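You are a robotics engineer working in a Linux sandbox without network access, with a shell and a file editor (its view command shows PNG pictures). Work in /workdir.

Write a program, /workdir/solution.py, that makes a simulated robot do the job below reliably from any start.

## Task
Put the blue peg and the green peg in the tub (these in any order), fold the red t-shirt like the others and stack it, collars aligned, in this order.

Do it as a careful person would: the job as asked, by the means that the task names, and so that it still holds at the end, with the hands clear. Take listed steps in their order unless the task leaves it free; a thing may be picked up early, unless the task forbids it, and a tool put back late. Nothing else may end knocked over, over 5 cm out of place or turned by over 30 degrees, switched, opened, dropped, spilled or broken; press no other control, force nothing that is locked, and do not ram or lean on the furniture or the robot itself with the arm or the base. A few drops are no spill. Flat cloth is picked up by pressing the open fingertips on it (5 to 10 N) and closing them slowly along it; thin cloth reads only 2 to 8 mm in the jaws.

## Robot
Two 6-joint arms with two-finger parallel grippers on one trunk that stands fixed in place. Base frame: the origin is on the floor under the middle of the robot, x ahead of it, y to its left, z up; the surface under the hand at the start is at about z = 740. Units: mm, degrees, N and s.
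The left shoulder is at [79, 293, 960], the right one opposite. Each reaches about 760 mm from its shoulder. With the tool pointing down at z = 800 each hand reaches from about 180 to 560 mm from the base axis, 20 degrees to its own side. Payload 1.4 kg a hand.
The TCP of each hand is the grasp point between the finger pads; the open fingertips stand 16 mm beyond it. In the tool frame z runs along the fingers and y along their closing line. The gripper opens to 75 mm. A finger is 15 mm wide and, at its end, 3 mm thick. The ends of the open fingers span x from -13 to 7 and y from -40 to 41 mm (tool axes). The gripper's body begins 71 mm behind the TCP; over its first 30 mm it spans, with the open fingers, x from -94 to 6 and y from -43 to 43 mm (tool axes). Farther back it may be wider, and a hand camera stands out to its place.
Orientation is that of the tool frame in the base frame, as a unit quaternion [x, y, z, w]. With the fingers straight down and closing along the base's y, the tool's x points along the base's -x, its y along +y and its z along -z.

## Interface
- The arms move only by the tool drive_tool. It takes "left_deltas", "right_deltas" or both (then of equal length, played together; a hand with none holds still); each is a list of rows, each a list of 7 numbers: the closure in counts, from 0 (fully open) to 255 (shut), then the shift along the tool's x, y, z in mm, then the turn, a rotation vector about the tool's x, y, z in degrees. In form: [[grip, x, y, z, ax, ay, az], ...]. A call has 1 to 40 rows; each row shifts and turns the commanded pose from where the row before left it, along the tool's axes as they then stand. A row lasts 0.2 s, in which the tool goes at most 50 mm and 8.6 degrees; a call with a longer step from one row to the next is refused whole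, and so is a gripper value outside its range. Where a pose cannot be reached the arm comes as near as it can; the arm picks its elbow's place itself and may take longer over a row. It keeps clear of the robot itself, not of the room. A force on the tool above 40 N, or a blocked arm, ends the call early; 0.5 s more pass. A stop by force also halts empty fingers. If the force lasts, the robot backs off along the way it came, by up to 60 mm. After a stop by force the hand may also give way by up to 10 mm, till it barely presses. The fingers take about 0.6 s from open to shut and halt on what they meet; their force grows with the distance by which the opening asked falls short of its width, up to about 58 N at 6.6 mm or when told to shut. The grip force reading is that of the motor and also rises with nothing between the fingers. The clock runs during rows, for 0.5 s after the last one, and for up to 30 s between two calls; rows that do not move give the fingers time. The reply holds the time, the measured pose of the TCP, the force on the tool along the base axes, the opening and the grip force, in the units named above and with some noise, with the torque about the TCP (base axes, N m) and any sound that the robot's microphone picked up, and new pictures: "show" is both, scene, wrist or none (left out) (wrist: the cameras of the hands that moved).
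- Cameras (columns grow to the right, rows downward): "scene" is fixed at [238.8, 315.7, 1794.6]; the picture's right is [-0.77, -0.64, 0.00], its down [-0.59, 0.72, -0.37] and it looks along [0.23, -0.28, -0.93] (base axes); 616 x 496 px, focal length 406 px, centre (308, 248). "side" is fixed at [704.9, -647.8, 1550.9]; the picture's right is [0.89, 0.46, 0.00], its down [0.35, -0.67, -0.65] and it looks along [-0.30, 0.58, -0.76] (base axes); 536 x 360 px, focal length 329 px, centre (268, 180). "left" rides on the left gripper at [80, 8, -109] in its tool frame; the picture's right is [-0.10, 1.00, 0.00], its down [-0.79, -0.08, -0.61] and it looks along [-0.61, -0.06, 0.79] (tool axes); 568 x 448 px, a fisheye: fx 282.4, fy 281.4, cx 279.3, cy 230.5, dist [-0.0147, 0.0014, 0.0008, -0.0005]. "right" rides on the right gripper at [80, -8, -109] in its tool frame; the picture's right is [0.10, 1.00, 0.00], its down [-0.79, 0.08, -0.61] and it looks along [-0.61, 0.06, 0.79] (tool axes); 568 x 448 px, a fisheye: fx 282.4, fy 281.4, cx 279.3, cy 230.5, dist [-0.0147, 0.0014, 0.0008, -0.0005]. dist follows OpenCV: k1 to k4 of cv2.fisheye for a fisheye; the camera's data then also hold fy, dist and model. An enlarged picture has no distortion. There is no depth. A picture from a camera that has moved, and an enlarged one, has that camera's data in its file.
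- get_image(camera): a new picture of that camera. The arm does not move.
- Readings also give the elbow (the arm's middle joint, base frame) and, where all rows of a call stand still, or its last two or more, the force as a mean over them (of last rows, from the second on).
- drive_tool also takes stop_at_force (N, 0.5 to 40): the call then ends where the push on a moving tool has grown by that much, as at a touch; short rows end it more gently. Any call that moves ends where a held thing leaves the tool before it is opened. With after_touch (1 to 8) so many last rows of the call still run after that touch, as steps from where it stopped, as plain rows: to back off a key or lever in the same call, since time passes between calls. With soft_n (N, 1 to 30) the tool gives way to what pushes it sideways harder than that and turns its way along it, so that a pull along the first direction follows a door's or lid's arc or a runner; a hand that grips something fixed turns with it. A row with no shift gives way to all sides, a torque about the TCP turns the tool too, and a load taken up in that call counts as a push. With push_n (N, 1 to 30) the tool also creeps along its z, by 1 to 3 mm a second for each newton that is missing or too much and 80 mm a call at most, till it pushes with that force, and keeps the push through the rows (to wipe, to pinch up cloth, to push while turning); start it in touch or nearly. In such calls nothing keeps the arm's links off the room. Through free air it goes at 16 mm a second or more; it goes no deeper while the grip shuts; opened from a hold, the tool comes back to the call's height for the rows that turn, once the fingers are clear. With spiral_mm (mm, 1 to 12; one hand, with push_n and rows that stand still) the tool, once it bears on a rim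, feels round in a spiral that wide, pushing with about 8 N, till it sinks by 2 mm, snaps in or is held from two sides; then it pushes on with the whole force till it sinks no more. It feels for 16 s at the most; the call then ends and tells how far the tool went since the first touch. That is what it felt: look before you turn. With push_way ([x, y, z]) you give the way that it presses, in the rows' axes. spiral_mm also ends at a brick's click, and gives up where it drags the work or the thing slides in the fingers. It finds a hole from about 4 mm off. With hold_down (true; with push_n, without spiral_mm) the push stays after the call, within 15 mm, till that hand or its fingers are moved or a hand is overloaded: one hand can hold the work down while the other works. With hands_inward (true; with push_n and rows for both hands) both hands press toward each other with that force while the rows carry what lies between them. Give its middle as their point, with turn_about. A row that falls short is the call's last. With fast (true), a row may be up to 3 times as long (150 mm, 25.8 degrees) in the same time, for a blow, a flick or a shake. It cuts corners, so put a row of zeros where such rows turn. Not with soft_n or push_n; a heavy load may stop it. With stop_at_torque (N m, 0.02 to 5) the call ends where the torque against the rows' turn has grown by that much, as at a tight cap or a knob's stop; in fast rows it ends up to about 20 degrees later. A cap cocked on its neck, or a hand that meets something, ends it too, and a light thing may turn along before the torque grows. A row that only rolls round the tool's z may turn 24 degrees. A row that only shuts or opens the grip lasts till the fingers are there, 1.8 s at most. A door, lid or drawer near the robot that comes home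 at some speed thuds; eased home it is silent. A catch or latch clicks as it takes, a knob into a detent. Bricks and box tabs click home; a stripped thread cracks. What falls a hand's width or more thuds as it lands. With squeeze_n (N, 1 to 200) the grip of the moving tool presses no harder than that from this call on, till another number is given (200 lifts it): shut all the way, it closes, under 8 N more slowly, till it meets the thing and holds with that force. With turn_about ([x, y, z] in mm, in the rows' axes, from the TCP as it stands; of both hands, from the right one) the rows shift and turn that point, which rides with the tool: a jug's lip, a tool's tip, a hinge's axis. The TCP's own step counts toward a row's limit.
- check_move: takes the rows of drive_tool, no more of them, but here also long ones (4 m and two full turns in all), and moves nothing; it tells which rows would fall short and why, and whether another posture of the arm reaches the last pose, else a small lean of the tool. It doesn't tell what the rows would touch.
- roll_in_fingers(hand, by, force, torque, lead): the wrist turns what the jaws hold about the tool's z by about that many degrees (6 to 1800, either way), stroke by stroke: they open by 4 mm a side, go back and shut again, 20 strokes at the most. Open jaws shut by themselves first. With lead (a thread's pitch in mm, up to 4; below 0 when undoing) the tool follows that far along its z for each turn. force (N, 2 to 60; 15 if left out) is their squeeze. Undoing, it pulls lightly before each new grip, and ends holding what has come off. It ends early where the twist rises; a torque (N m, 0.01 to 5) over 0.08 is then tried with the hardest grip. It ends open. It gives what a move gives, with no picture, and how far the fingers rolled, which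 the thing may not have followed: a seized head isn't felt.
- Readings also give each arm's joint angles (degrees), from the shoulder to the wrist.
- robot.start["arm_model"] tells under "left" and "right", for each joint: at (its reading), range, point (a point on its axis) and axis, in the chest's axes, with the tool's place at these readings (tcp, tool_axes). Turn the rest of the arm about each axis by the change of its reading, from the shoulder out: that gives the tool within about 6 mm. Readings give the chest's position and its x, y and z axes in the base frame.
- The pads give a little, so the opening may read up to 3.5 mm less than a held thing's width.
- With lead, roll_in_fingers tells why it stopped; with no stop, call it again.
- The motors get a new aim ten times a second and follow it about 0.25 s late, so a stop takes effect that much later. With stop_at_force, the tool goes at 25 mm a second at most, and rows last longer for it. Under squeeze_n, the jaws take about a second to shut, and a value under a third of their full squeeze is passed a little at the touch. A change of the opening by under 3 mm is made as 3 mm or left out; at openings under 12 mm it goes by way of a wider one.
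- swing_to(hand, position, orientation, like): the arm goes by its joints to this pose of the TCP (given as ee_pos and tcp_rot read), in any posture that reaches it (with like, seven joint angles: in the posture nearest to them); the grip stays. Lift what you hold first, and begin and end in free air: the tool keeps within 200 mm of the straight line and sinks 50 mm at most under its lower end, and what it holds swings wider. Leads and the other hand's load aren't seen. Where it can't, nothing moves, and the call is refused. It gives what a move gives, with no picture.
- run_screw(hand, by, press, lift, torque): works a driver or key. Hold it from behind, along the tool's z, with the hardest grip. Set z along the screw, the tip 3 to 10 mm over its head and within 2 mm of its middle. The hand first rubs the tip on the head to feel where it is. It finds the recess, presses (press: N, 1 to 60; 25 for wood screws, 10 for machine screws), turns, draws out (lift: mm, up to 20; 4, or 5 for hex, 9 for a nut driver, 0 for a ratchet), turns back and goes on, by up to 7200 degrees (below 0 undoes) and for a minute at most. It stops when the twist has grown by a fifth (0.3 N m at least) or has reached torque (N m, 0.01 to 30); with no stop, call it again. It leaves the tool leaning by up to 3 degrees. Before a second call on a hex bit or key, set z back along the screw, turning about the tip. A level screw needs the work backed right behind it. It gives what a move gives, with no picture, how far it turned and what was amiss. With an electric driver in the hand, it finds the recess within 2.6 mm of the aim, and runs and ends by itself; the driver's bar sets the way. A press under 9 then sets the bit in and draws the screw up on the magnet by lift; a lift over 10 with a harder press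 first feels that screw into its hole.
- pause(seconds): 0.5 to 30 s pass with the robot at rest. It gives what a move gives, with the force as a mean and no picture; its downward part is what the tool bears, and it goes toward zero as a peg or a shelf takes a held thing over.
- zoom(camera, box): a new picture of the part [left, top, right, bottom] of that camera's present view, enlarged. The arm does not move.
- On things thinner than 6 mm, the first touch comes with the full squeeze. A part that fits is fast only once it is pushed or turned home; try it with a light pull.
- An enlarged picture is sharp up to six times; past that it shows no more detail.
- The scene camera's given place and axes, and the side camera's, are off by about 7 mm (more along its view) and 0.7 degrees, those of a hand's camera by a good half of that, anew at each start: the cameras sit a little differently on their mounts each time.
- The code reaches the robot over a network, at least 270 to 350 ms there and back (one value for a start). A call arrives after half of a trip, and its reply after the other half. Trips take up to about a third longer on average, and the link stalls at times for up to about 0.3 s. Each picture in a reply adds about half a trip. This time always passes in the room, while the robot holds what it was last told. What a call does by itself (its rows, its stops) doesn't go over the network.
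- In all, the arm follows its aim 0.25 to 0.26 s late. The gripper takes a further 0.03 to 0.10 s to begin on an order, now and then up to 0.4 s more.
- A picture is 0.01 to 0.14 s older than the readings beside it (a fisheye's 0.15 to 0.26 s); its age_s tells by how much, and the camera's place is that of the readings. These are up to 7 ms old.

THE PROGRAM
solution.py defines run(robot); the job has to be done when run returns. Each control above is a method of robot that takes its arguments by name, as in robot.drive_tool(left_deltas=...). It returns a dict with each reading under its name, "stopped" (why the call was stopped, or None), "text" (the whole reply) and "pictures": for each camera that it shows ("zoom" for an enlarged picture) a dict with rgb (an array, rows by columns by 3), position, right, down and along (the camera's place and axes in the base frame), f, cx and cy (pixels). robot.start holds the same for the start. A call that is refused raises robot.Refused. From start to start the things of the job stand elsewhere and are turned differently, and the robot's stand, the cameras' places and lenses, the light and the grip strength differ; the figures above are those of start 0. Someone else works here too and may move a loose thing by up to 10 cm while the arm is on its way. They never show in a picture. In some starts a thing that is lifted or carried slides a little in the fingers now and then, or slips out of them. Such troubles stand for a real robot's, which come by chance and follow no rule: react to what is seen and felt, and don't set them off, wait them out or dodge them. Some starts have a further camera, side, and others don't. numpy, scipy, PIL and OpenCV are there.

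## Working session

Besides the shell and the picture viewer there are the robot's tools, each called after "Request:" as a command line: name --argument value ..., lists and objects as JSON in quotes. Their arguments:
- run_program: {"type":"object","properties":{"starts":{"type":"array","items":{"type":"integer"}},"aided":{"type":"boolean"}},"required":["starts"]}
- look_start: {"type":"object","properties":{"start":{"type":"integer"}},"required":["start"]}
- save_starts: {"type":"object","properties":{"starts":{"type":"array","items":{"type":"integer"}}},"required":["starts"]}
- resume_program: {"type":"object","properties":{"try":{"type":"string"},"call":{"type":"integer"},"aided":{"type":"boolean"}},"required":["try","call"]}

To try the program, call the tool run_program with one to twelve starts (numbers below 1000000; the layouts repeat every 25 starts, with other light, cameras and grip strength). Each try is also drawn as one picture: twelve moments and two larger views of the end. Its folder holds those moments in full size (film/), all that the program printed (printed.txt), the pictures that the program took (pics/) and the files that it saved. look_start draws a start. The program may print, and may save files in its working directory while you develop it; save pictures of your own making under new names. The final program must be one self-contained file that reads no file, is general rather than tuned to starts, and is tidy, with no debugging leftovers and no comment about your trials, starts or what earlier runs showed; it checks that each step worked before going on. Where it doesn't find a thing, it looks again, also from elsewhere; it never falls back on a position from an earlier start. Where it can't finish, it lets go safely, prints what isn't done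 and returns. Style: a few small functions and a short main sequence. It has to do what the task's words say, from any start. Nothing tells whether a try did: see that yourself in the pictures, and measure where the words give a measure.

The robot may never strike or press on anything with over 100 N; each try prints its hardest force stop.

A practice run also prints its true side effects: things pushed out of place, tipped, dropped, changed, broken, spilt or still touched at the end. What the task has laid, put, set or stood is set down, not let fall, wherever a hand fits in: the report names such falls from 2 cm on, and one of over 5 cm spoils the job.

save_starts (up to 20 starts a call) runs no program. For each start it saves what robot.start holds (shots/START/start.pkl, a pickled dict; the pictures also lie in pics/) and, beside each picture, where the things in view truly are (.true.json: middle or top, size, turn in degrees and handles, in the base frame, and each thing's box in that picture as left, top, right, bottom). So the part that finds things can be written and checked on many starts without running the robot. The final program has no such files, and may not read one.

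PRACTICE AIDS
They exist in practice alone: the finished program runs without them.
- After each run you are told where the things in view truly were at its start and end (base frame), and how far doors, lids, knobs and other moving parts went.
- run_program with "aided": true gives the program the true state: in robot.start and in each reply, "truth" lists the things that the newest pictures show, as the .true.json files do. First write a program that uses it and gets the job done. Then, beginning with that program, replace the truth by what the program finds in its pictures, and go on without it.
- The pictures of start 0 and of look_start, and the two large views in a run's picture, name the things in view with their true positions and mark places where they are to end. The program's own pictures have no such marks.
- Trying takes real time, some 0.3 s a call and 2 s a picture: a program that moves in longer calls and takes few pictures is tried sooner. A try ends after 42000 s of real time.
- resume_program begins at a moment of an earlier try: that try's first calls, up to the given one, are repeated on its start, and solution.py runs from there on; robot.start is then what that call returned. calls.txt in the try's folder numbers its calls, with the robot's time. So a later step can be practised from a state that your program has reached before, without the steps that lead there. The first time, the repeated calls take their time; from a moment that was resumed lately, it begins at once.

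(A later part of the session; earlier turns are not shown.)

```bash
cd /workdir/fin; cat a_core.py
```

```text
"""Put the blue and the green peg in the tub, then fold the red t-shirt and stack it on the pile.

Places are fingertip places in the base frame (mm), angles are degrees, and forces are newtons.
"""
from contextlib import suppress
from itertools import product

import cv2
import numpy as np
from scipy.ndimage import map_coordinates
from scipy.optimize import least_squares
from scipy.spatial import cKDTree
from scipy.spatial.transform import Rotation

TABLE = 740.0
CLOTH = TABLE + 4.0
MIDDLE = np.array([440.0, 0.0])
UP = np.array([0.0, 0.0, 1.0])
SIDE = {"left": 1, "right": -1}
OPEN, SHUT = 75.0, 0.0


class Trouble(Exception):
    """A step did not work."""


# ---------------------------------------------------------------- geometry

def spin(vector):
    return Rotation.from_rotvec(vector).as_matrix()


def unit(vector):
    return vector / np.linalg.norm(vector)


def turn_between(a, b):
    return Rotation.from_matrix(a.T @ b).as_rotvec()


def degrees_between(a, b):
    return np.degrees(np.linalg.norm(turn_between(a, b)))


def along(degrees):
    return np.array([np.cos(np.radians(degrees)), np.sin(np.radians(degrees))])


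def bearing(vector):
    return np.degrees(np.arctan2(vector[1], vector[0]))


def wrap(degrees, period=360):
    return (degrees + period / 2) % period - period / 2


def at(xy, z):
    return np.array([xy[0], xy[1], z], float)


def attitude(yaw, pitch=0.0, roll=0.0):
    """Tool axes with the fingers down, leaning by pitch toward yaw and by roll to the left of it."""
    lean = Rotation.from_euler("ZXY", [yaw, roll, -pitch], degrees=True)
    return lean.as_matrix() @ np.diag([-1.0, 1.0, -1.0])


def leaning(yaw, toward, degrees):
    """Tool axes with the fingers down at this yaw, then leant over to point toward a bearing."""
    return spin(at(along(toward - 90), 0) * np.radians(degrees)) @ attitude(yaw)


class Frame:
    """Plane coordinates: u along the heading, v to the left of it."""

    def __init__(self, origin, yaw):
        self.origin, self.yaw = np.array(origin, float), yaw
        self.axes = np.array([along(yaw), along(yaw + 90)])

    def local(self, points):
        return (points - self.origin) @ self.axes.T

    def world(self, u, v):
        return self.origin + np.array([u, v]) @ self.axes

    def moved(self, u, v):
        return Frame(self.world(u, v), self.yaw)

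    def toward(self, other, share):
        return Frame(self.origin + (other.origin - self.origin) * share, self.yaw + (other.yaw - self.yaw) * share)

    def headed_near(self, yaw):
        return Frame(self.origin, yaw + wrap(self.yaw - yaw, 180))

    def agrees_with(self, other):
        return np.linalg.norm(self.origin - other.origin) < 15 and abs(wrap(self.yaw - other.yaw, 180)) < 15


def area(outline):
    return cv2.contourArea(outline.astype(np.float32)) if len(outline) else 0.0


def centroid(outline):
    moments = cv2.moments(outline.astype(np.float32))
    return np.array([moments["m10"], moments["m01"]]) / moments["m00"]


def boxed(outline, yaw):
    """Middle frame and size of the rectangle with this heading round an outline."""
    frame = Frame([0, 0], yaw)
    local = frame.local(outline)
    return frame.moved(*(local.min(0) + local.max(0)) / 2), np.ptp(local, axis=0)


def squared(outline, yaw):
    """Middle frame and size of a roughly rectangular outline, headed near yaw."""
    hull = cv2.approxPolyDP(cv2.convexHull(outline.astype(np.float32)), 2, True)[:, 0]
    edges = (np.roll(hull, 1, 0) - hull) @ [1, 1j]
    turn = np.degrees(np.angle(np.sum(np.abs(edges) ** 2 * np.exp(4j * np.angle(edges))))) / 4
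    return boxed(outline, yaw + wrap(turn - yaw, 90))


def mirror_axis(outline):
    """Frame at the centroid of an outline, along its best axis of symmetry."""
    centre, tree = centroid(outline), cKDTree(outline)

    def misfit(yaw):
        frame = Frame(centre, yaw)
        return tree.query(centre + frame.local(outline[::4]) * [1, -1] @ frame.axes)[0].mean()

    rough = min(range(-90, 90, 3), key=misfit)
    return Frame(centre, min(np.arange(rough - 3, rough + 3, 0.2), key=misfit))


def follow(frame, marks, outline):
    """Move a frame so that the marks (in its coordinates) lie on the outline again."""
    tree = cKDTree(outline)

    def misses(x):
        moved = Frame(frame.origin + x[:2], frame.yaw + x[2] / 4)
        return np.r_[tree.query(moved.origin + marks @ moved.axes, k=2)[0].mean(1), 0.05 * x]

    x = np.zeros(3)
    for scale in (10.0, 2.0):
        x = least_squares(misses, x + 1e-3, loss="cauchy", f_scale=scale, x_scale=5).x
    return Frame(frame.origin + x[:2], frame.yaw + x[2] / 4)


# ---------------------------------------------------------------- arms

JOINTS = [0, 1, 3, 4, 5, 6]
FRICTION_LAG = np.radians([0.2, 0.3, 0.95, 1.4, 0.85, 1.0])
LAG_PER_REACH = np.radians([0.0, 2.6, 0.0, 0.0, 0.0, 0.0]) / 1000  # rad / mm
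STEADY_SAG = np.radians([0.0, 0.25, 0.1, 0.0, 0.0, 0.0])
STIFFNESS = np.array([80.0, 80.0, 80.0, 10.0, 10.0, 10.0]) * 1000  # N mm / rad
FINGERTIP = np.array([0.0, 0.0, 16.0])


class Arm:
    """Kinematics of one arm, with what is known of its errors and of its present command."""

    def __init__(self, name, start):
        model, chest = start["arm_model"][name], np.array(start["chest position"])
        self.name, self.side = name, SIDE[name]
        self.zero = np.radians(model["at"])[JOINTS]
        self.limits = np.radians(model["range"])[JOINTS]
        self.limits[2, 0] = np.radians(18)
        self.points = np.array(model["point"])[JOINTS] + chest
        self.axes = np.array([unit(axis) for axis in np.array(model["axis"])[JOINTS]])
        self.tcp = np.array(model["tcp"]) + chest
        self.frame = Rotation.from_matrix(np.array(model["tool_axes"]).T).as_matrix()
        self.base = self.points[0, :2]
        self.joint_error, self.camera_error = np.zeros(6), np.zeros(3)
        self.read(start)
        self.restart(self.reading, OPEN)

    def read(self, reply):
        self.q = np.radians(reply[self.name + "_joint angles"])[JOINTS]
        self.width = reply[self.name + "_grip_width"]
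        self.reading = (np.array(reply[self.name + "_ee_pos"]),
                        Rotation.from_quat(reply[self.name + "_tcp_rot"]).as_matrix())

    def restart(self, command, gap):
        """Go on from where the arm stands, under the given commanded TCP pose."""
        self.command, self.lead = command, np.zeros(6)
        tip, frame = self.pose()
        self.goal = dict(tip=tip, frame=frame, gap=gap, press=0.0)

    def chain(self, q):
        """TCP, tool axes, joint places and joint axes at these joint angles."""
        turns = spin(self.axes * (q - self.zero)[:, None])
        frame, shift, points, axes = np.eye(3), np.zeros(3), [], []
        for point, axis, turn in zip(self.points, self.axes, turns):
            points.append(frame @ point + shift)
            axes.append(frame @ axis)
            shift = shift + frame @ (point - turn @ point)
            frame = frame @ turn
        return frame @ self.tcp + shift, frame @ self.frame, np.array(points), np.array(axes)

    def forward(self, q):
        """True fingertip place, tool axes and Jacobian at these joint readings."""
        tcp, frame, points, axes = self.chain(q + self.joint_error)
        tip = tcp + frame @ FINGERTIP
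        return tip, frame, np.vstack([np.cross(axes, tip - points).T, axes.T])

    def inverse(self, tip, frame, q=None):
        """Joint readings that bring the fingertips nearest to the pose, and the miss in mm."""
        q = self.zero if q is None else q
        weight = np.array([1, 1, 1, 200, 200, 200])
        for _ in range(40):
            here, axes, jacobian = self.forward(q)
            miss = np.r_[tip - here, axes @ turn_between(axes, frame)] * weight
            if np.abs(miss).max() < 0.1:
                break
            jacobian = jacobian * weight[:, None]
            step = np.linalg.solve(jacobian.T @ jacobian + 100 * np.eye(6), jacobian.T @ miss)
            q = np.clip(q + step * min(1, 0.4 / np.abs(step).max()), *self.limits.T)
        return q, np.linalg.norm(miss)

    def pose(self):
        return self.forward(self.q)[:2]

    def reading_at(self, tip, frame):
        return self.chain(self.inverse(tip, frame)[0])[:2]

    def shortfall(self):
        """How far the fingertips stand from their goal, as far as friction explains it."""
        return np.clip(self.goal["tip"] - self.pose()[0], -10, 10)

    def reaches(self, tip, frame, elbow=32):
        q, miss = self.inverse(tip, frame)
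        room = np.minimum(q - self.limits[:, 0], self.limits[:, 1] - q)
        return miss < 1 and q[2] > np.radians(elbow) and room.min() > np.radians(3)

    def least_lean(self, tips, yaw, toward=None, least=0):
        """Tool axes with this yaw, leaning as little as brings all these places into easy reach."""
        for degrees in range(least, 56, 2):
            frame = leaning(yaw, yaw if toward is None else toward, degrees)
            if all(self.reaches(tip, frame) for tip in tips):
                return frame
        raise Trouble(f"the {self.name} hand cannot reach {tips[0].round()}")

    def way_up(self):
        """A place well above the table that the hand reaches with its present tool axes."""
        tip, frame = self.goal["tip"], self.goal["frame"]
        for height, pull in product((max(tip[2], 885), 850, 820), range(0, 200, 20)):
            place = at(tip[:2] + pull * unit(self.base - tip[:2]), height)
            if self.reaches(place, frame, elbow=26):
                return place
        return tip

    def commands(self, goals):
        """TCP poses to command so that the soft, sticky joints follow these goals."""
        q, poses = self.q, []
        for goal in goals:
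            target, miss = self.inverse(goal["tip"], goal["frame"], q)
            if miss > 16:
                raise Trouble(f"the {self.name} hand cannot reach {goal['tip'].round()}")
            travel, q = target - q, target
            self.lead = self.lead + np.minimum(1, (travel / np.radians(0.4)) ** 2) * (np.sign(travel) - self.lead)
            lag = FRICTION_LAG + LAG_PER_REACH * np.linalg.norm(self.chain(q)[2][4, :2] - self.base)
            push = -goal["press"] * self.forward(q)[2][2] / STIFFNESS
            poses.append(self.chain(np.clip(q + self.lead * lag - STEADY_SAG + push, *self.limits.T))[:2])
        return poses

    def rows_to(self, pose, gap, count):
        """So many rows of drive_tool that lead the command to a TCP pose."""
        (place, frame), self.command = self.command, pose
        shift, turn = (pose[0] - place) / count, turn_between(frame, pose[1]) / count
        grip = int(round(255 * (1 - gap / OPEN)))
        return [[grip, *(shift @ frame @ spin(turn * k)).tolist(), *np.degrees(turn).tolist()] for k in range(count)]


def blend(a, b, share):
    goal = {key: a[key] + (b[key] - a[key]) * share for key in ("tip", "gap", "press")}
    return dict(goal, frame=a["frame"] @ spin(turn_between(a["frame"], b["frame"]) * share))


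def raised(stage, height):
    return {arm: dict(key, tip=key["tip"] + height * UP) for arm, key in stage.items()}


class Rig:
    """The robot, driven by fingertip goals in the calibrated frame.

    A key changes some of a hand's goal (tip, frame, gap, press), in so many rows or at so long a step.
    A stage holds one key for every arm that takes part.
    """

    def __init__(self, robot):
        self.robot = robot
        self.left, self.right = self.arms = [Arm(name, robot.start) for name in SIDE]
        self.scene, self.scene_error = robot.start["pictures"]["scene"], np.zeros(6)
        self.parked = set()

    def take(self, reply):
        for arm in self.arms:
            arm.read(reply)
        return reply

    def move(self, arm, *keys, **options):
        return self.together(*[{arm: key} for key in keys], **options)

    def together(self, *stages, step=35.0, **options):
        """Lead the arms through these stages, in step."""
        goals = {arm: [arm.goal] for arm in stages[0]}
        for stage in stages:
            legs = {arm: (goals[arm][-1], {**goals[arm][-1], **key}) for arm, key in stage.items()}
            count = int(np.ceil(max(max(end.get("rows", 1), degrees_between(start["frame"], end["frame"]) / 6.5,
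                                        np.linalg.norm(end["tip"] - start["tip"]) / end.get("step", step))
                                    for start, end in legs.values())))
            for arm, (start, end) in legs.items():
                goals[arm] += [blend(start, end, (i + 1) / count) for i in range(count)]
        rows = {arm: [] for arm in goals}
        for i, poses in enumerate(zip(*[arm.commands(goals[arm][1:]) for arm in goals]), 1):
            count = int(np.ceil(max(max(np.linalg.norm(place - arm.command[0]) / 49,
                                        degrees_between(arm.command[1], frame) / 8.5, 1)
                                    for arm, (place, frame) in zip(goals, poses))))
            for arm, pose in zip(goals, poses):
                arm.goal = goals[arm][i]
                rows[arm] += arm.rows_to(pose, arm.goal["gap"], count)
        return self.play(rows, options)

    def play(self, rows, options):
        """Drive the rows, and make sure that they were played to their end."""
        self.parked -= set(rows)
        total = max(map(len, rows.values()))
        for first in range(0, total, 40):
            deltas = {arm.name + "_deltas": rows[arm][first:first + 40] for arm in rows}
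            reply = self.take(self.robot.drive_tool(**deltas, **(options if first + 40 >= total else {})))
            if reply["stopped"] or "out of reach" in reply["text"]:
                for arm in rows:
                    arm.restart(arm.reading, arm.goal["gap"])
                    if not reply["stopped"]:
                        with suppress(Trouble):
                            self.swing(arm, *arm.pose())
                raise Trouble(reply["stopped"] or "a hand fell short of its way")
        return reply

    def swing(self, arm, tip, frame):
        tcp, axes = arm.reading_at(tip, frame)
        for _ in range(3):
            with suppress(self.robot.Refused):
                self.take(self.robot.swing_to(hand=arm.name, position=tcp.tolist(),
                                              orientation=Rotation.from_matrix(axes).as_quat().tolist()))
                arm.restart((tcp, axes), arm.goal["gap"])
                self.parked.discard(arm)
                return
            self.robot.pause(seconds=1)
        raise Trouble(f"the {arm.name} arm finds no way to {tip.round()}")

    def park(self, *arms):
        """Swing the arms out to the sides, clear of the scene camera's view of the table."""
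        for arm in arms or self.arms:
            if arm not in self.parked:
                self.swing(arm, at(arm.base + 300 * along(80 * arm.side), 960), attitude(80 * arm.side))
                self.parked.add(arm)

    def approach(self, arm, xy):
        """Bring a parked arm over the table, short of a place."""
        if arm in self.parked:
            heading = bearing(xy - arm.base)
            reach = np.clip(np.linalg.norm(xy - arm.base), 300, 380)
            self.swing(arm, at(arm.base + reach * along(heading), 900), attitude(heading))

    def retreat(self, *arms):
        """Draw the hands up and back, and park them."""
        self.together({arm: dict(tip=arm.way_up()) for arm in arms}, step=45)
        self.park(*arms)

    def touch_down(self, stage):
        """Lower the hands from above till they press lightly. Gives how much higher each met the floor."""
        self.together(raised(stage, 22), {arm: dict(key, step=8) for arm, key in stage.items()},
                      dict.fromkeys(stage, dict(press=5.0, rows=2)))
        return {arm: -arm.shortfall()[2] for arm in stage}

    def look(self, centre, radius):
        """An enlarged scene picture of the table round this place."""
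        pixels = project(self.scene, np.array([at(centre + radius * along(a), TABLE) for a in range(0, 360, 30)]))
        size = np.array(self.scene["rgb"].shape[1::-1])
        box = np.r_[np.clip(pixels.min(0), 0, size - 20), np.clip(pixels.max(0), 20, size)]
        picture = self.robot.zoom(camera="scene", box=[int(b) for b in box])["pictures"]["zoom"]
        return shifted(picture, self.scene_error[:3], spin(self.scene_error[3:]))

    def peek(self, arm, *keys):
        """Move a hand, and give its camera's picture with the camera's calibrated place."""
        picture = self.move(arm, *keys, dict(rows=2), show="wrist")["pictures"][arm.name]
        return mounted(picture, arm, arm.reading, arm.q)

    def views(self, centre, radius):
        """Pictures of the table: from above first, then more widely, then from the hands."""
        self.park()
        yield self.look(centre, radius)
        yield self.look(MIDDLE, 700)
        for arm in self.arms:
            for heading in np.array([30, -10, -50]) * arm.side:
                self.swing(arm, at(arm.base + 330 * along(heading), 960), attitude(heading, 15))
                yield self.peek(arm)
            self.park(arm)

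    def find(self, finder, name, centre=MIDDLE, radius=600):
        for picture in self.views(centre, radius):
            if (found := finder(picture)) is not None:
                self.park()
                return found
        raise Trouble(f"{name} is nowhere to be seen")


def let_go_safely(rig, trouble):
    """Set down whatever the hands still hold, open them and park the arms."""
    print("trouble:", trouble)
    anyway = suppress(Trouble, rig.robot.Refused)
    busy = [arm for arm in rig.arms if arm not in rig.parked]
    if holding := [arm for arm in busy if arm.goal["gap"] == SHUT and arm.width > 1.2]:
        with anyway:
            rig.together({arm: dict(tip=at(arm.goal["tip"], TABLE + 10), press=0.0) for arm in holding},
                         step=10, stop_at_force=14)
    for arm in busy:
        with anyway:
            rig.move(arm, dict(gap=34.0, press=0.0, rows=3), dict(rows=2), squeeze_n=200)
        for height in range(int(arm.goal["tip"][2]) + 20, int(TABLE) + 100, 20):
            with anyway:
                rig.move(arm, dict(tip=at(arm.goal["tip"], height)))
        with anyway:
            rig.move(arm, dict(tip=arm.way_up()))
        with anyway:
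            rig.park(arm)


# ---------------------------------------------------------------- pictures

def shifted(picture, shift, turn):
    axes = {key: turn @ np.array(picture[key]) for key in ("right", "down", "along")}
    return {**picture, **axes, "position": picture["position"] + shift}


def mounted(picture, arm, reading, q):
    """A hand camera's picture with the camera's place corrected for the arm's errors."""
    tip, frame, _ = arm.forward(q)
    turn = frame @ reading[1].T
    place = tip + frame @ (arm.camera_error - FINGERTIP) + turn @ (picture["position"] - reading[0])
    return shifted(picture, place - picture["position"], turn)


def project(picture, points):
    offset = points - picture["position"]
    x, y, z = (offset @ picture[key] for key in ("right", "down", "along"))
    if picture.get("model") == "fisheye":
        radius = np.hypot(x, y) + 1e-9
        angle = np.arctan2(radius, z)
        z = radius / (angle * np.polyval([*picture["dist"][::-1], 1], angle ** 2))
    return np.stack([picture["cx"] + picture["f"] * x / z,
                     picture["cy"] + picture.get("fy", picture["f"]) * y / z], -1)


def rays(picture, pixels):
    x = (pixels[:, 0] - picture["cx"]) / picture["f"]
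    y = (pixels[:, 1] - picture["cy"]) / picture.get("fy", picture["f"])
    z = np.ones_like(x)
    if picture.get("model") == "fisheye":
        angle = radius = np.hypot(x, y) + 1e-9
        for _ in range(4):
            angle = radius / np.polyval([*picture["dist"][::-1], 1], angle ** 2)
        z = radius / np.tan(angle)
    directions = np.c_[x, y, z] @ np.array([picture["right"], picture["down"], picture["along"]])
    return directions / np.linalg.norm(directions, axis=1, keepdims=True)


def on_plane(picture, pixels, height):
    directions = rays(picture, pixels)
    drop = np.minimum(directions[:, 2:], -1e-3)
    return (picture["position"] + directions * (height - picture["position"][2]) / drop)[:, :2]


def top_view(picture, centre, radius, height, pitch):
    """Colours and places on a level square round a place, rows along x and columns along y."""
    steps = np.arange(-radius, radius + pitch / 2, pitch)
    x, y = np.meshgrid(centre[0] + steps, centre[1] + steps, indexing="ij")
    pixels = project(picture, np.dstack([x, y, np.full_like(x, height)])).astype(np.float32)
    return cv2.remap(np.ascontiguousarray(picture["rgb"]), pixels, None, cv2.INTER_LINEAR), np.dstack([x, y])


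def channels(rgb):
    return cv2.split(cv2.GaussianBlur(rgb.astype(np.float32), (0, 0), 0.8) + 4)


def redness(rgb):
    r, g, b = channels(rgb)
    return (r - np.maximum(g, 0.8 * b)) / (r + g) - np.maximum(0, (g - b) / (r + g))


def yellowness(rgb):
    r, g, b = channels(rgb)
    return (np.minimum(r, 1.3 * g) - b) / (r + b)


def tint(rgb, colour):
    """How blue or green each pixel is."""
    r, g, b = channels(rgb)
    own, other = (b, g) if colour == "blue" else (g, b)
    return (own - np.maximum(r, other)) / own


def largest_contour(mask):
    found = cv2.findContours(mask.astype(np.uint8), cv2.RETR_EXTERNAL, cv2.CHAIN_APPROX_NONE)[0]
    return max(found, key=cv2.contourArea)[:, 0] if found else np.zeros((0, 2), int)


def red_contour(picture):
    red, light = redness(picture["rgb"]) > 0.24, channels(picture["rgb"])[0]
    return largest_contour(red & (light > 0.25 * np.percentile(light[red], 90)) if red.any() else red)


def red_outline(picture, height):
    """The red t-shirt's outline at this height, or None."""
    outline = on_plane(picture, red_contour(picture), height)
    return outline if area(outline) > 10000 else None


def find_red(rig, centre, radius, height):
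    return rig.find(lambda picture: red_outline(picture, height), "the red t-shirt", centre, radius)


def edge_pixels(picture):
    """Points of the shirt's outline where it borders on bare table."""
    pixels = red_contour(picture)
    cols, rows = pixels.T
    down, right = np.gradient(cv2.GaussianBlur(redness(picture["rgb"]), (0, 0), 1.5))
    outward = -np.c_[right[rows, cols], down[rows, cols]]
    outward /= np.linalg.norm(outward, axis=1, keepdims=True) + 1e-9
    size = np.array(picture["rgb"].shape[1::-1])
    beyond = np.clip(pixels + 5 * outward, 0, size - 1).astype(int)
    r, g, b = cv2.GaussianBlur(picture["rgb"], (0, 0), 1)[beyond[:, 1], beyond[:, 0]].astype(float).T
    clear = (r > 55) & (r > 1.03 * b) & (r < 1.5 * g) & (pixels.min(1) > 5) & ((size - pixels).min(1) > 6)
    return (pixels + 0.5 * outward)[clear]


def shirt_frame(outline):
    """Frame of a flat shirt: the origin at its collar, u toward its hem."""
    frame = mirror_axis(outline)
    u, v = frame.local(outline).T
    if u[np.abs(v).argmax()] > 0:
        frame, u = Frame(frame.origin, wrap(frame.yaw + 180)), -u
    return frame.moved(u.min(), 0)


# ---------------------------------------------------------------- calibration

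SCENE_SPREAD = np.r_[5, 5, 8, np.radians([0.5, 0.5, 0.5])]
ARM_SPREAD = np.r_[np.radians([0.5, 0.3, 0.4, 2, 2, 2]), 3.5, 3.5, 3.5]
VIEWPOINTS = ((200, 230, 850, 0), (350, 130, 810, 0), (230, 30, 810, -20),  # u, v over the shirt, z, yaw
              (130, -140, 810, -55), (70, 70, 830, -80), (120, 170, 880, -40))


def edge_views(rig, arm, shirt):
    """What one hand sees of the shirt's edge from several poses."""
    rig.swing(arm, at(arm.base + [320, 0], 920), attitude(0))
    for u, v, z, yaw in VIEWPOINTS:
        tip = at(shirt.world(u, v * arm.side), z)
        with suppress(Trouble):
            frame = arm.least_lean([tip], yaw * arm.side, least=6)
            picture = rig.move(arm, dict(tip=tip, frame=frame), dict(rows=2), show="wrist")["pictures"][arm.name]
            pixels = edge_pixels(picture)[::5]
            steepness = -rays(picture, pixels)[:, 2]
            pixels, steepness = pixels[steepness > 0.2], steepness[steepness > 0.2]
            blur = (picture["position"][2] - TABLE) / steepness ** 2 / picture["f"]
            yield arm, arm.reading, arm.q, picture, pixels, 1 / (1 + blur)
    rig.park(arm)


def fit_errors(rig, overview, views, margin=150):
    """Fit camera and joint errors so that all pictures agree on the shirt's outline. Gives the misfit."""
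    mask = np.zeros(np.add(overview["rgb"].shape[:2], 2 * margin), np.uint8)
    cv2.fillPoly(mask, [red_contour(overview).astype(np.int32) + margin], 1)
    distance = cv2.distanceTransform(1 - mask, cv2.DIST_L2, 5) - cv2.distanceTransform(mask, cv2.DIST_L2, 5)
    distance = cv2.GaussianBlur(distance - 0.5 * np.sign(distance), (0, 0), 1)
    distance *= (overview["position"][2] - TABLE) / overview["f"]

    def residuals(x, scale):
        rig.scene_error = x[:6] * SCENE_SPREAD
        for arm, errors in zip(rig.arms, x[6:].reshape(2, 9) * ARM_SPREAD):
            arm.joint_error, arm.camera_error = errors[:6], errors[6:]
        scene, misses = shifted(overview, rig.scene_error[:3], spin(rig.scene_error[3:])), []
        for arm, reading, q, picture, pixels, weights in views:
            points = on_plane(mounted(picture, arm, reading, q), pixels, CLOTH)
            seen = project(scene, np.c_[points, np.full(len(points), CLOTH)]) + margin
            misses.append(weights * map_coordinates(distance, seen.T[::-1], order=1, mode="nearest"))
        misses = np.concatenate(misses)
        return np.r_[np.sign(misses) * scale * np.sqrt(np.log1p((misses / scale) ** 2)) / 3, x]

    x = np.zeros(24)
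    for scale in (6.0, 1.5):
        x = least_squares(residuals, x, args=(scale,), max_nfev=12).x
    return 3 * np.median(np.abs(residuals(x, 1e3)[:-len(x)]))


def calibrate(rig):
    """Learn where the cameras and fingertips truly are, with the flat shirt as the pattern."""
    for _ in range(3):
        rig.scene_error = np.zeros(6)
        outline = find_red(rig, MIDDLE, 400, CLOTH)
        overview, shirt = rig.look(centroid(outline), 380), shirt_frame(outline)
        if fit_errors(rig, overview, [view for arm in rig.arms for view in edge_views(rig, arm, shirt)]) < 2.5:
            return
    raise Trouble("the cameras do not agree on where the red t-shirt lies")
```

```bash
cd /workdir/fin; cat c_fold.py
```

```text
# ---------------------------------------------------------------- folding

COLLAR_X, SHOULDER_GRIP_LEAST_X = 207.0, 237.0  # in reach, and clear of the robot's own base
BITE, SHOULDER_BITE = 42.0, 38.0  # how much cloth a pinch gathers
HEM_GRIP = 54.0  # from the hem
HEM_DRAG = 8.0  # how far stroking it flat drags a turned hem along
SHOULDER_SPREAD = 7.0  # how far each shoulder's fold rolls outward while the packet is carried
SHOULDER_GRIP_MOST_V, SHOULDER_PITCH, SHOULDER_TOE = 85.0, 24, 10
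HOIST, COLLAR_OVERSHOOT, COLLAR_VEER = 275.0, 37.0, 18.0


class Shirt:
    """The red t-shirt: its measures when flat, and its frame and outline as last seen."""

    def __init__(self, rig):
        self.outline = find_red(rig, MIDDLE, 400, CLOTH)
        self.frame = shirt_frame(self.outline)
        u, v = self.half_outline(1).T
        v = np.abs(v)
        self.length = np.median(u[(u > 0.9 * u.max()) & (v < 120)])
        self.half = np.median(v[(u > 0.6 * self.length) & (u < 0.9 * self.length)])
        sleeve = np.c_[u, v][v > self.half + 15]
        self.cuff = sleeve[sleeve[:, 1].argmax()], sleeve[(sleeve @ [1, 0.3]).argmax()]

    def half_outline(self, side):
        """The outline in the shirt's frame, with v counted toward this side."""
        return self.frame.local(self.outline) * [1, side]

    def look(self, rig, marks):
        """See the shirt anew, knowing it by those parts of its outline that have kept their shape."""
        self.outline = find_red(rig, self.frame.world(self.length / 2, 0), 340, CLOTH + 2)
        self.frame = follow(self.frame, marks, self.outline)

    def check_unmoved(self, picture):
        seen = on_plane(picture, edge_pixels(picture), CLOTH + 2)
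        seen = seen[np.linalg.norm(seen - picture["position"][:2], axis=1) < 280]
        if len(seen) > 100 and np.median(cKDTree(self.outline).query(seen)[0]) > 25:
            raise Trouble("the red t-shirt is not where it was seen")


def nearer_arm(rig, *places):
    return min(rig.arms, key=lambda arm: max(np.linalg.norm(place - arm.base) for place in places))


def jaws_at(inner, outward, frame, gap, floor, **more):
    """A key with one fingertip on the floor at inner, and the other one outward of it."""
    return dict(tip=at(inner + outward * gap / 2, floor + 7 * abs(frame[2, 0])), frame=frame, gap=gap, **more)


def slide_into_reach(rig):
    """Draw the flat shirt along under the fingertips till both its ends can be worked on."""
    for _ in range(2):
        shirt = Shirt(rig)
        off_centre = np.clip(abs(shirt.frame.world(shirt.length, 0)[1]) - 55, 0, 45)
        pull = COLLAR_X + abs(shirt.frame.yaw) - off_centre / 3 - shirt.frame.origin[0]
        if off_centre / 6 - 12 < pull < 4:
            return shirt
        pull += 6 if pull > 0 else -12
        stage = {}
        for arm in rig.arms:
            place = shirt.frame.world(80 if pull < 0 else shirt.length - 50, 115 * arm.side)
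            frame = arm.least_lean([at(place, TABLE + 60), at(place + [pull, 0], TABLE + 30)], 0)
            stage[arm] = jaws_at(place, np.zeros(2), frame, 50.0, CLOTH)
            rig.approach(arm, place)
        rig.together(raised(stage, 55))
        errors = rig.touch_down(stage)
        rig.together({arm: dict(tip=stage[arm]["tip"] + [pull, 0, errors[arm]], press=3.0, step=7) for arm in stage},
                     dict.fromkeys(stage, {}),
                     {arm: dict(tip=stage[arm]["tip"] + [pull, 0, 30], press=0.0, step=15) for arm in stage})
        rig.retreat(*stage)
    return Shirt(rig)


def pinch_edges(rig, shirt, edges, depth=BITE, spare=20):
    """Gather edges (arm: place, outward direction, tool axes) against the inner fingers. Gives the depth."""
    def stage(gap, **more):
        return {arm: jaws_at(edge - bite * outward, outward, frame, gap, floors[arm], **more)
                for arm, (edge, outward, frame) in edges.items()}

    for arm, (edge, _, _) in edges.items():
        rig.approach(arm, edge)
    for deeper, thickness in ((0, 1.75), (6, 1.4), (12, 1.0)):
        bite, gap, floors = depth + deeper, depth + deeper + spare, dict.fromkeys(edges, TABLE + 2)
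        pictures = rig.together(raised(stage(gap), 55), dict.fromkeys(edges, {}), show="wrist")["pictures"]
        for arm in edges:
            shirt.check_unmoved(mounted(pictures[arm.name], arm, arm.reading, arm.q))
        floors = {arm: TABLE + 2 + error for arm, error in rig.touch_down(stage(gap)).items()}
        rig.together(*[stage(gap * share, press=2.0) for share in np.linspace(7 / 8, 0, 8)],
                     stage(SHUT, rows=2), stage(SHUT, press=0.0))
        if all(arm.width > thickness for arm in edges):
            return bite
        rig.together(dict.fromkeys(edges, dict(gap=30.0, rows=2)),
                     {arm: dict(tip=arm.goal["tip"] + 30 * UP) for arm in edges})
    raise Trouble("the cloth would not be pinched")


def release_cloth(rig, strokes):
    """Open the jaws, stroke along the cloth by so much, and withdraw."""
    def beyond(back, up, **more):
        ends = {arm: arm.goal["tip"] + stroke for arm, stroke in strokes.items()}
        return {arm: dict(tip=end + at(back * unit(arm.base - end[:2]), up), **more) for arm, end in ends.items()}

    rig.together(dict.fromkeys(strokes, dict(gap=26.0, rows=2)), dict.fromkeys(strokes, dict(rows=2)),
                 beyond(0, 0, step=12), beyond(10, 25, step=15), beyond(30, 55))
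    rig.retreat(*strokes)


def turn_over(rig, arm, end, frame, rise, stroke):
    """Carry a pinched edge along an arc, let it go and stroke it flat."""
    keys = []
    for angle in np.pi * np.linspace(0.1, 1, 10):
        key = blend(arm.goal, dict(arm.goal, tip=end, frame=frame), (1 - np.cos(angle)) / 2)
        keys.append(dict(key, tip=key["tip"] + UP * rise * np.sin(angle)))
    rig.move(arm, *keys, step=25)
    release_cloth(rig, {arm: stroke})


def fold_hem(rig, shirt, side, crease):
    """Turn the lower part of one side in."""
    outline = shirt.half_outline(side)
    outline = outline[outline[:, 0] > 0.55 * shirt.length]
    corner = outline[(outline @ [0.6, 1.0]).argmax()]

    def edge_point(distance):
        ring = outline[np.abs(np.linalg.norm(outline - corner, axis=1) - distance) < 4]
        return ring[(ring @ [-1, 0.3]).argmax()]

    yaw = shirt.frame.yaw + side * np.clip(0.6 * bearing(edge_point(15) - edge_point(65)), -5, 20)
    edge, outward = shirt.frame.world(*edge_point(HEM_GRIP) * [1, side]), along(yaw + 90 * side)
    across = 2 * crease - shirt.half + BITE + HEM_DRAG
    end = at(shirt.frame.world(shirt.length - HEM_GRIP, across * side), CLOTH + 12)
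    stroke = at(45 * along(shirt.frame.yaw - 90 * side), 8)
    arm = nearer_arm(rig, edge, (end + stroke)[:2])
    first = arm.least_lean([at(edge - BITE * outward, CLOTH), at(edge, CLOTH + 50)], yaw)
    last = arm.least_lean([end + stroke, end + 40 * UP], shirt.frame.yaw - 10 * side,
                          least=int(np.degrees(np.arccos(-first[2, 2]))))
    pinch_edges(rig, shirt, {arm: (edge, outward, first)})
    turn_over(rig, arm, end, last, 55, stroke)


def fold_sleeve(rig, shirt, side, crease):
    """Lay a sleeve over onto the back, which turns the upper part of that side in."""
    arm, outline = rig.left if side > 0 else rig.right, shirt.half_outline(side)
    upper, lower = shirt.cuff
    grip, turn = upper + 0.3 * (lower - upper), bearing(lower - upper)
    edge = shirt.frame.world(*(grip + outline[outline[:, 1].argmax()] - upper) * [1, side])
    before, after = shirt.frame.yaw + side * turn, shirt.frame.yaw - side * turn
    bite = pinch_edges(rig, shirt, {arm: (edge, along(before + 90 * side), attitude(before))})
    u, v = grip - bite * along(turn + 90)
    onto_other_sleeve = shirt.half_outline(-side)[:, 1].max() < shirt.half
    higher, short = (12, 3) if onto_other_sleeve else (0, 13)
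    end = at(shirt.frame.world(u - higher, (2 * crease - v + short) * side), CLOTH + 14)
    stroke = at(55 * along(after - 90 * side), 4)
    last = arm.least_lean([end + 70 * UP, end + stroke], after, bearing(end[:2] - arm.base))
    turn_over(rig, arm, end, last, 0.85 * (v - crease), stroke)


def fold_side(rig, shirt, side, crease):
    """Fold one side in along the line v = crease, till nothing is seen to stand out."""
    marks = shirt.frame.local(shirt.outline)[shirt.half_outline(side)[:, 1] < 55][::2]
    for _ in range(6):
        u, v = shirt.half_outline(side).T
        try:
            if v[u > 0.8 * shirt.length].max() > crease + 34:
                fold_hem(rig, shirt, side, crease)
            elif v.max() > crease + 74:
                fold_sleeve(rig, shirt, side, crease - SHOULDER_SPREAD)
            else:
                return
        except Trouble as trouble:
            let_go_safely(rig, trouble)
        shirt.look(rig, marks)
    raise Trouble("a side of the red t-shirt is not folded in")


def shoulder_axes(arm, frame, pitch, roll=0.0, toe=0.0):
    return attitude(frame.yaw - (90 + toe) * arm.side, pitch, roll * arm.side)


def shoulder_hold(frame, grips, u, height, pitch=SHOULDER_PITCH, roll=0.0):
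    """A stage that holds the shoulders taut, so far along the frame and so high over the table."""
    stage = {}
    for arm, grip in grips.items():
        tip = at(frame.world(*(grip + [u, 8 * arm.side])), TABLE + height)
        choices = [shoulder_axes(arm, frame, pitch + more, roll) for more in range(0, 22, 3)]
        axes = next((axes for axes in choices if arm.reaches(tip, axes, elbow=24)), choices[-1])
        stage[arm] = dict(tip=tip, frame=axes, step=25)
    return stage


def shoulder_point(shirt, side, margin):
    """Where to pinch a shoulder seam, so far inside the strip's edge, in the shirt's frame."""
    u, v = shirt.half_outline(side).T
    widest = v[(u > 35) & (u < 60)].max()
    across = np.clip(widest - margin, min(70, widest - 9), SHOULDER_GRIP_MOST_V)
    return np.array([u[np.abs(v - across) < 4].min(), across * side])


def grip_shoulders(rig, shirt):
    """Pinch both shoulders. Gives a frame between the grips, their places in it, and the length beyond them."""
    for margin in (14, 12, 9):
        points = {arm: shoulder_point(shirt, arm.side, margin) for arm in rig.arms}
        middle = np.mean(list(points.values()), axis=0)
        frame, grips = shirt.frame.moved(*middle), {arm: point - middle for arm, point in points.items()}
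        room = min(frame.world(*grip)[0] for grip in grips.values()) - SHOULDER_GRIP_LEAST_X
        edges = {arm: (frame.world(*grip), -along(frame.yaw - SHOULDER_TOE * arm.side),
                       shoulder_axes(arm, frame, SHOULDER_PITCH, toe=SHOULDER_TOE)) for arm, grip in grips.items()}
        try:
            for arm in grips:
                rig.approach(arm, shirt.frame.world(100, 230 * arm.side))
            rig.together(shoulder_hold(frame, grips, 45, 100))
            bite = pinch_edges(rig, shirt, edges, SHOULDER_BITE, np.clip(2 * room + SHOULDER_BITE, -6, 14))
            rig.together(shoulder_hold(frame, grips, bite, 60))
            if all(arm.width > 0.8 for arm in grips):
                return frame.moved(bite, 0), grips, shirt.length - middle[0] - bite
            rig.together(shoulder_hold(frame, grips, bite / 2, 20))
            raise Trouble("a shoulder slipped out of the jaws")
        except Trouble as trouble:
            let_go_safely(rig, trouble)
            shirt.look(rig, shirt.frame.local(shirt.outline)[::2])
    raise Trouble("the shoulders of the red t-shirt would not be pinched")


def find_hem(rig, frame, expected):
    """The middle of the strip's hem in this frame, as far as the hands leave it in view."""
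    picture = rig.look(frame.world(*expected), 200)
    u, v = (frame.local(on_plane(picture, red_contour(picture), CLOTH)) - expected).T
    end = np.max(u[np.abs(v) < 50], initial=-99)
    if abs(end) > 30:
        return expected
    v = v[np.abs(u - end) < 25]
    return expected + [end, (v.min() + v.max()) / 2 if np.ptp(v) > 145 else 0.0]


def fold_collar(rig, shirt, top_sleeve):
    """Hoist the strip by its shoulders and swing its upper half over the lower one. Gives the packet's frame.

    The sleeve that was folded last dangles on its own side; the swing veers off that side to lay its cuff well inside.
    """
    frame, grips, hanging = grip_shoulders(rig, shirt)
    rig.together(shoulder_hold(frame, grips, -10, HOIST, 30))
    u, v = frame.local(shirt.outline).T
    v, half = v[u > u.max() - 40], shirt.length / 2
    hem = find_hem(rig, frame, np.array([hanging - 0.66 * HOIST, (v.min() + v.max()) / 2]))
    crease = Frame(frame.world(hem[0] - half, 0), frame.yaw + bearing([half, hem[1]]))
    radius = hanging - half + COLLAR_OVERSHOOT
    rig.together(*[shoulder_hold(crease.moved(0, -top_sleeve * COLLAR_VEER * np.sin(2 * angle)), grips,
                                 radius * np.sin(angle), 30 + (radius - 22) * np.cos(angle),
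                                 30 - 4 * angle, -6.37 * angle) for angle in np.linspace(0.2, np.pi / 2, 7)])
    release_cloth(rig, dict.fromkeys(grips, np.zeros(3)))
    return crease.moved(half / 2, 0)


class Packet:
    """The folded shirt on the table: the frame at the middle of its crease, and its measures."""

    def __init__(self, rig, expected):
        place = centroid(find_red(rig, expected.origin, 400, CLOTH))
        outline = find_red(rig, place, 240, TABLE + 14)
        box, _ = squared(outline, expected.yaw)
        u, v = box.local(outline).T
        crease = np.percentile(u[(u < 0) & (np.abs(v) < 60)], 30)
        beside = np.abs(u - crease - 80) < 45
        left, right = np.median(v[beside & (v > 0)]), np.median(v[beside & (v < 0)])
        self.frame, self.length, self.width = box.moved(crease, (left + right) / 2), u.max() - crease, left - right
        self.middle = self.frame.moved(self.length / 2, 0)
        self.to_collar = min(u[np.abs(v - tip) < 23].max() for tip in (-47, 47)) - crease

    def check_size(self, size):
        if np.abs([self.length, self.width] - size).max() > 55:
            raise Trouble(f"the folded t-shirt measures {self.length:.0f} by {self.width:.0f} mm")


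def brush_collar(rig, packet, height):
    """Stroke a collar end that has flopped back forward again."""
    start, end = (at(packet.frame.world(packet.length + u, 0), TABLE + height) for u in (-105, 45))
    arm = nearer_arm(rig, start[:2], end[:2])
    frame = arm.least_lean([start, end, end + 50 * UP], packet.frame.yaw)
    rig.approach(arm, start[:2])
    rig.move(arm, dict(tip=start + 60 * UP, frame=frame, gap=OPEN), dict(tip=start, step=12),
             dict(tip=end, step=10), dict(tip=end + 50 * UP, step=15))
    rig.retreat(arm)


def fold_shirt(rig):
    """Fold the shirt to the size of those on the pile. Gives the frame at the packet's middle."""
    size = Pile(rig).size
    if area(find_red(rig, MIDDLE, 400, CLOTH)) < 3 * size.prod():
        raise Trouble("the red t-shirt does not lie spread out")
    shirt = slide_into_reach(rig)
    first = -1 if shirt.frame.world(shirt.length, 0)[1] > 0 else 1
    for side in (first, -first):
        fold_side(rig, shirt, side, size[1] / 2)
    packet = Packet(rig, fold_collar(rig, shirt, -first))
    for height, too_short in ((30, 7), (26, 12)):
        if packet.to_collar < size[0] - too_short:
            brush_collar(rig, packet, height)
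            packet = Packet(rig, packet.middle)
    packet.check_size(size)
    return packet.middle
```

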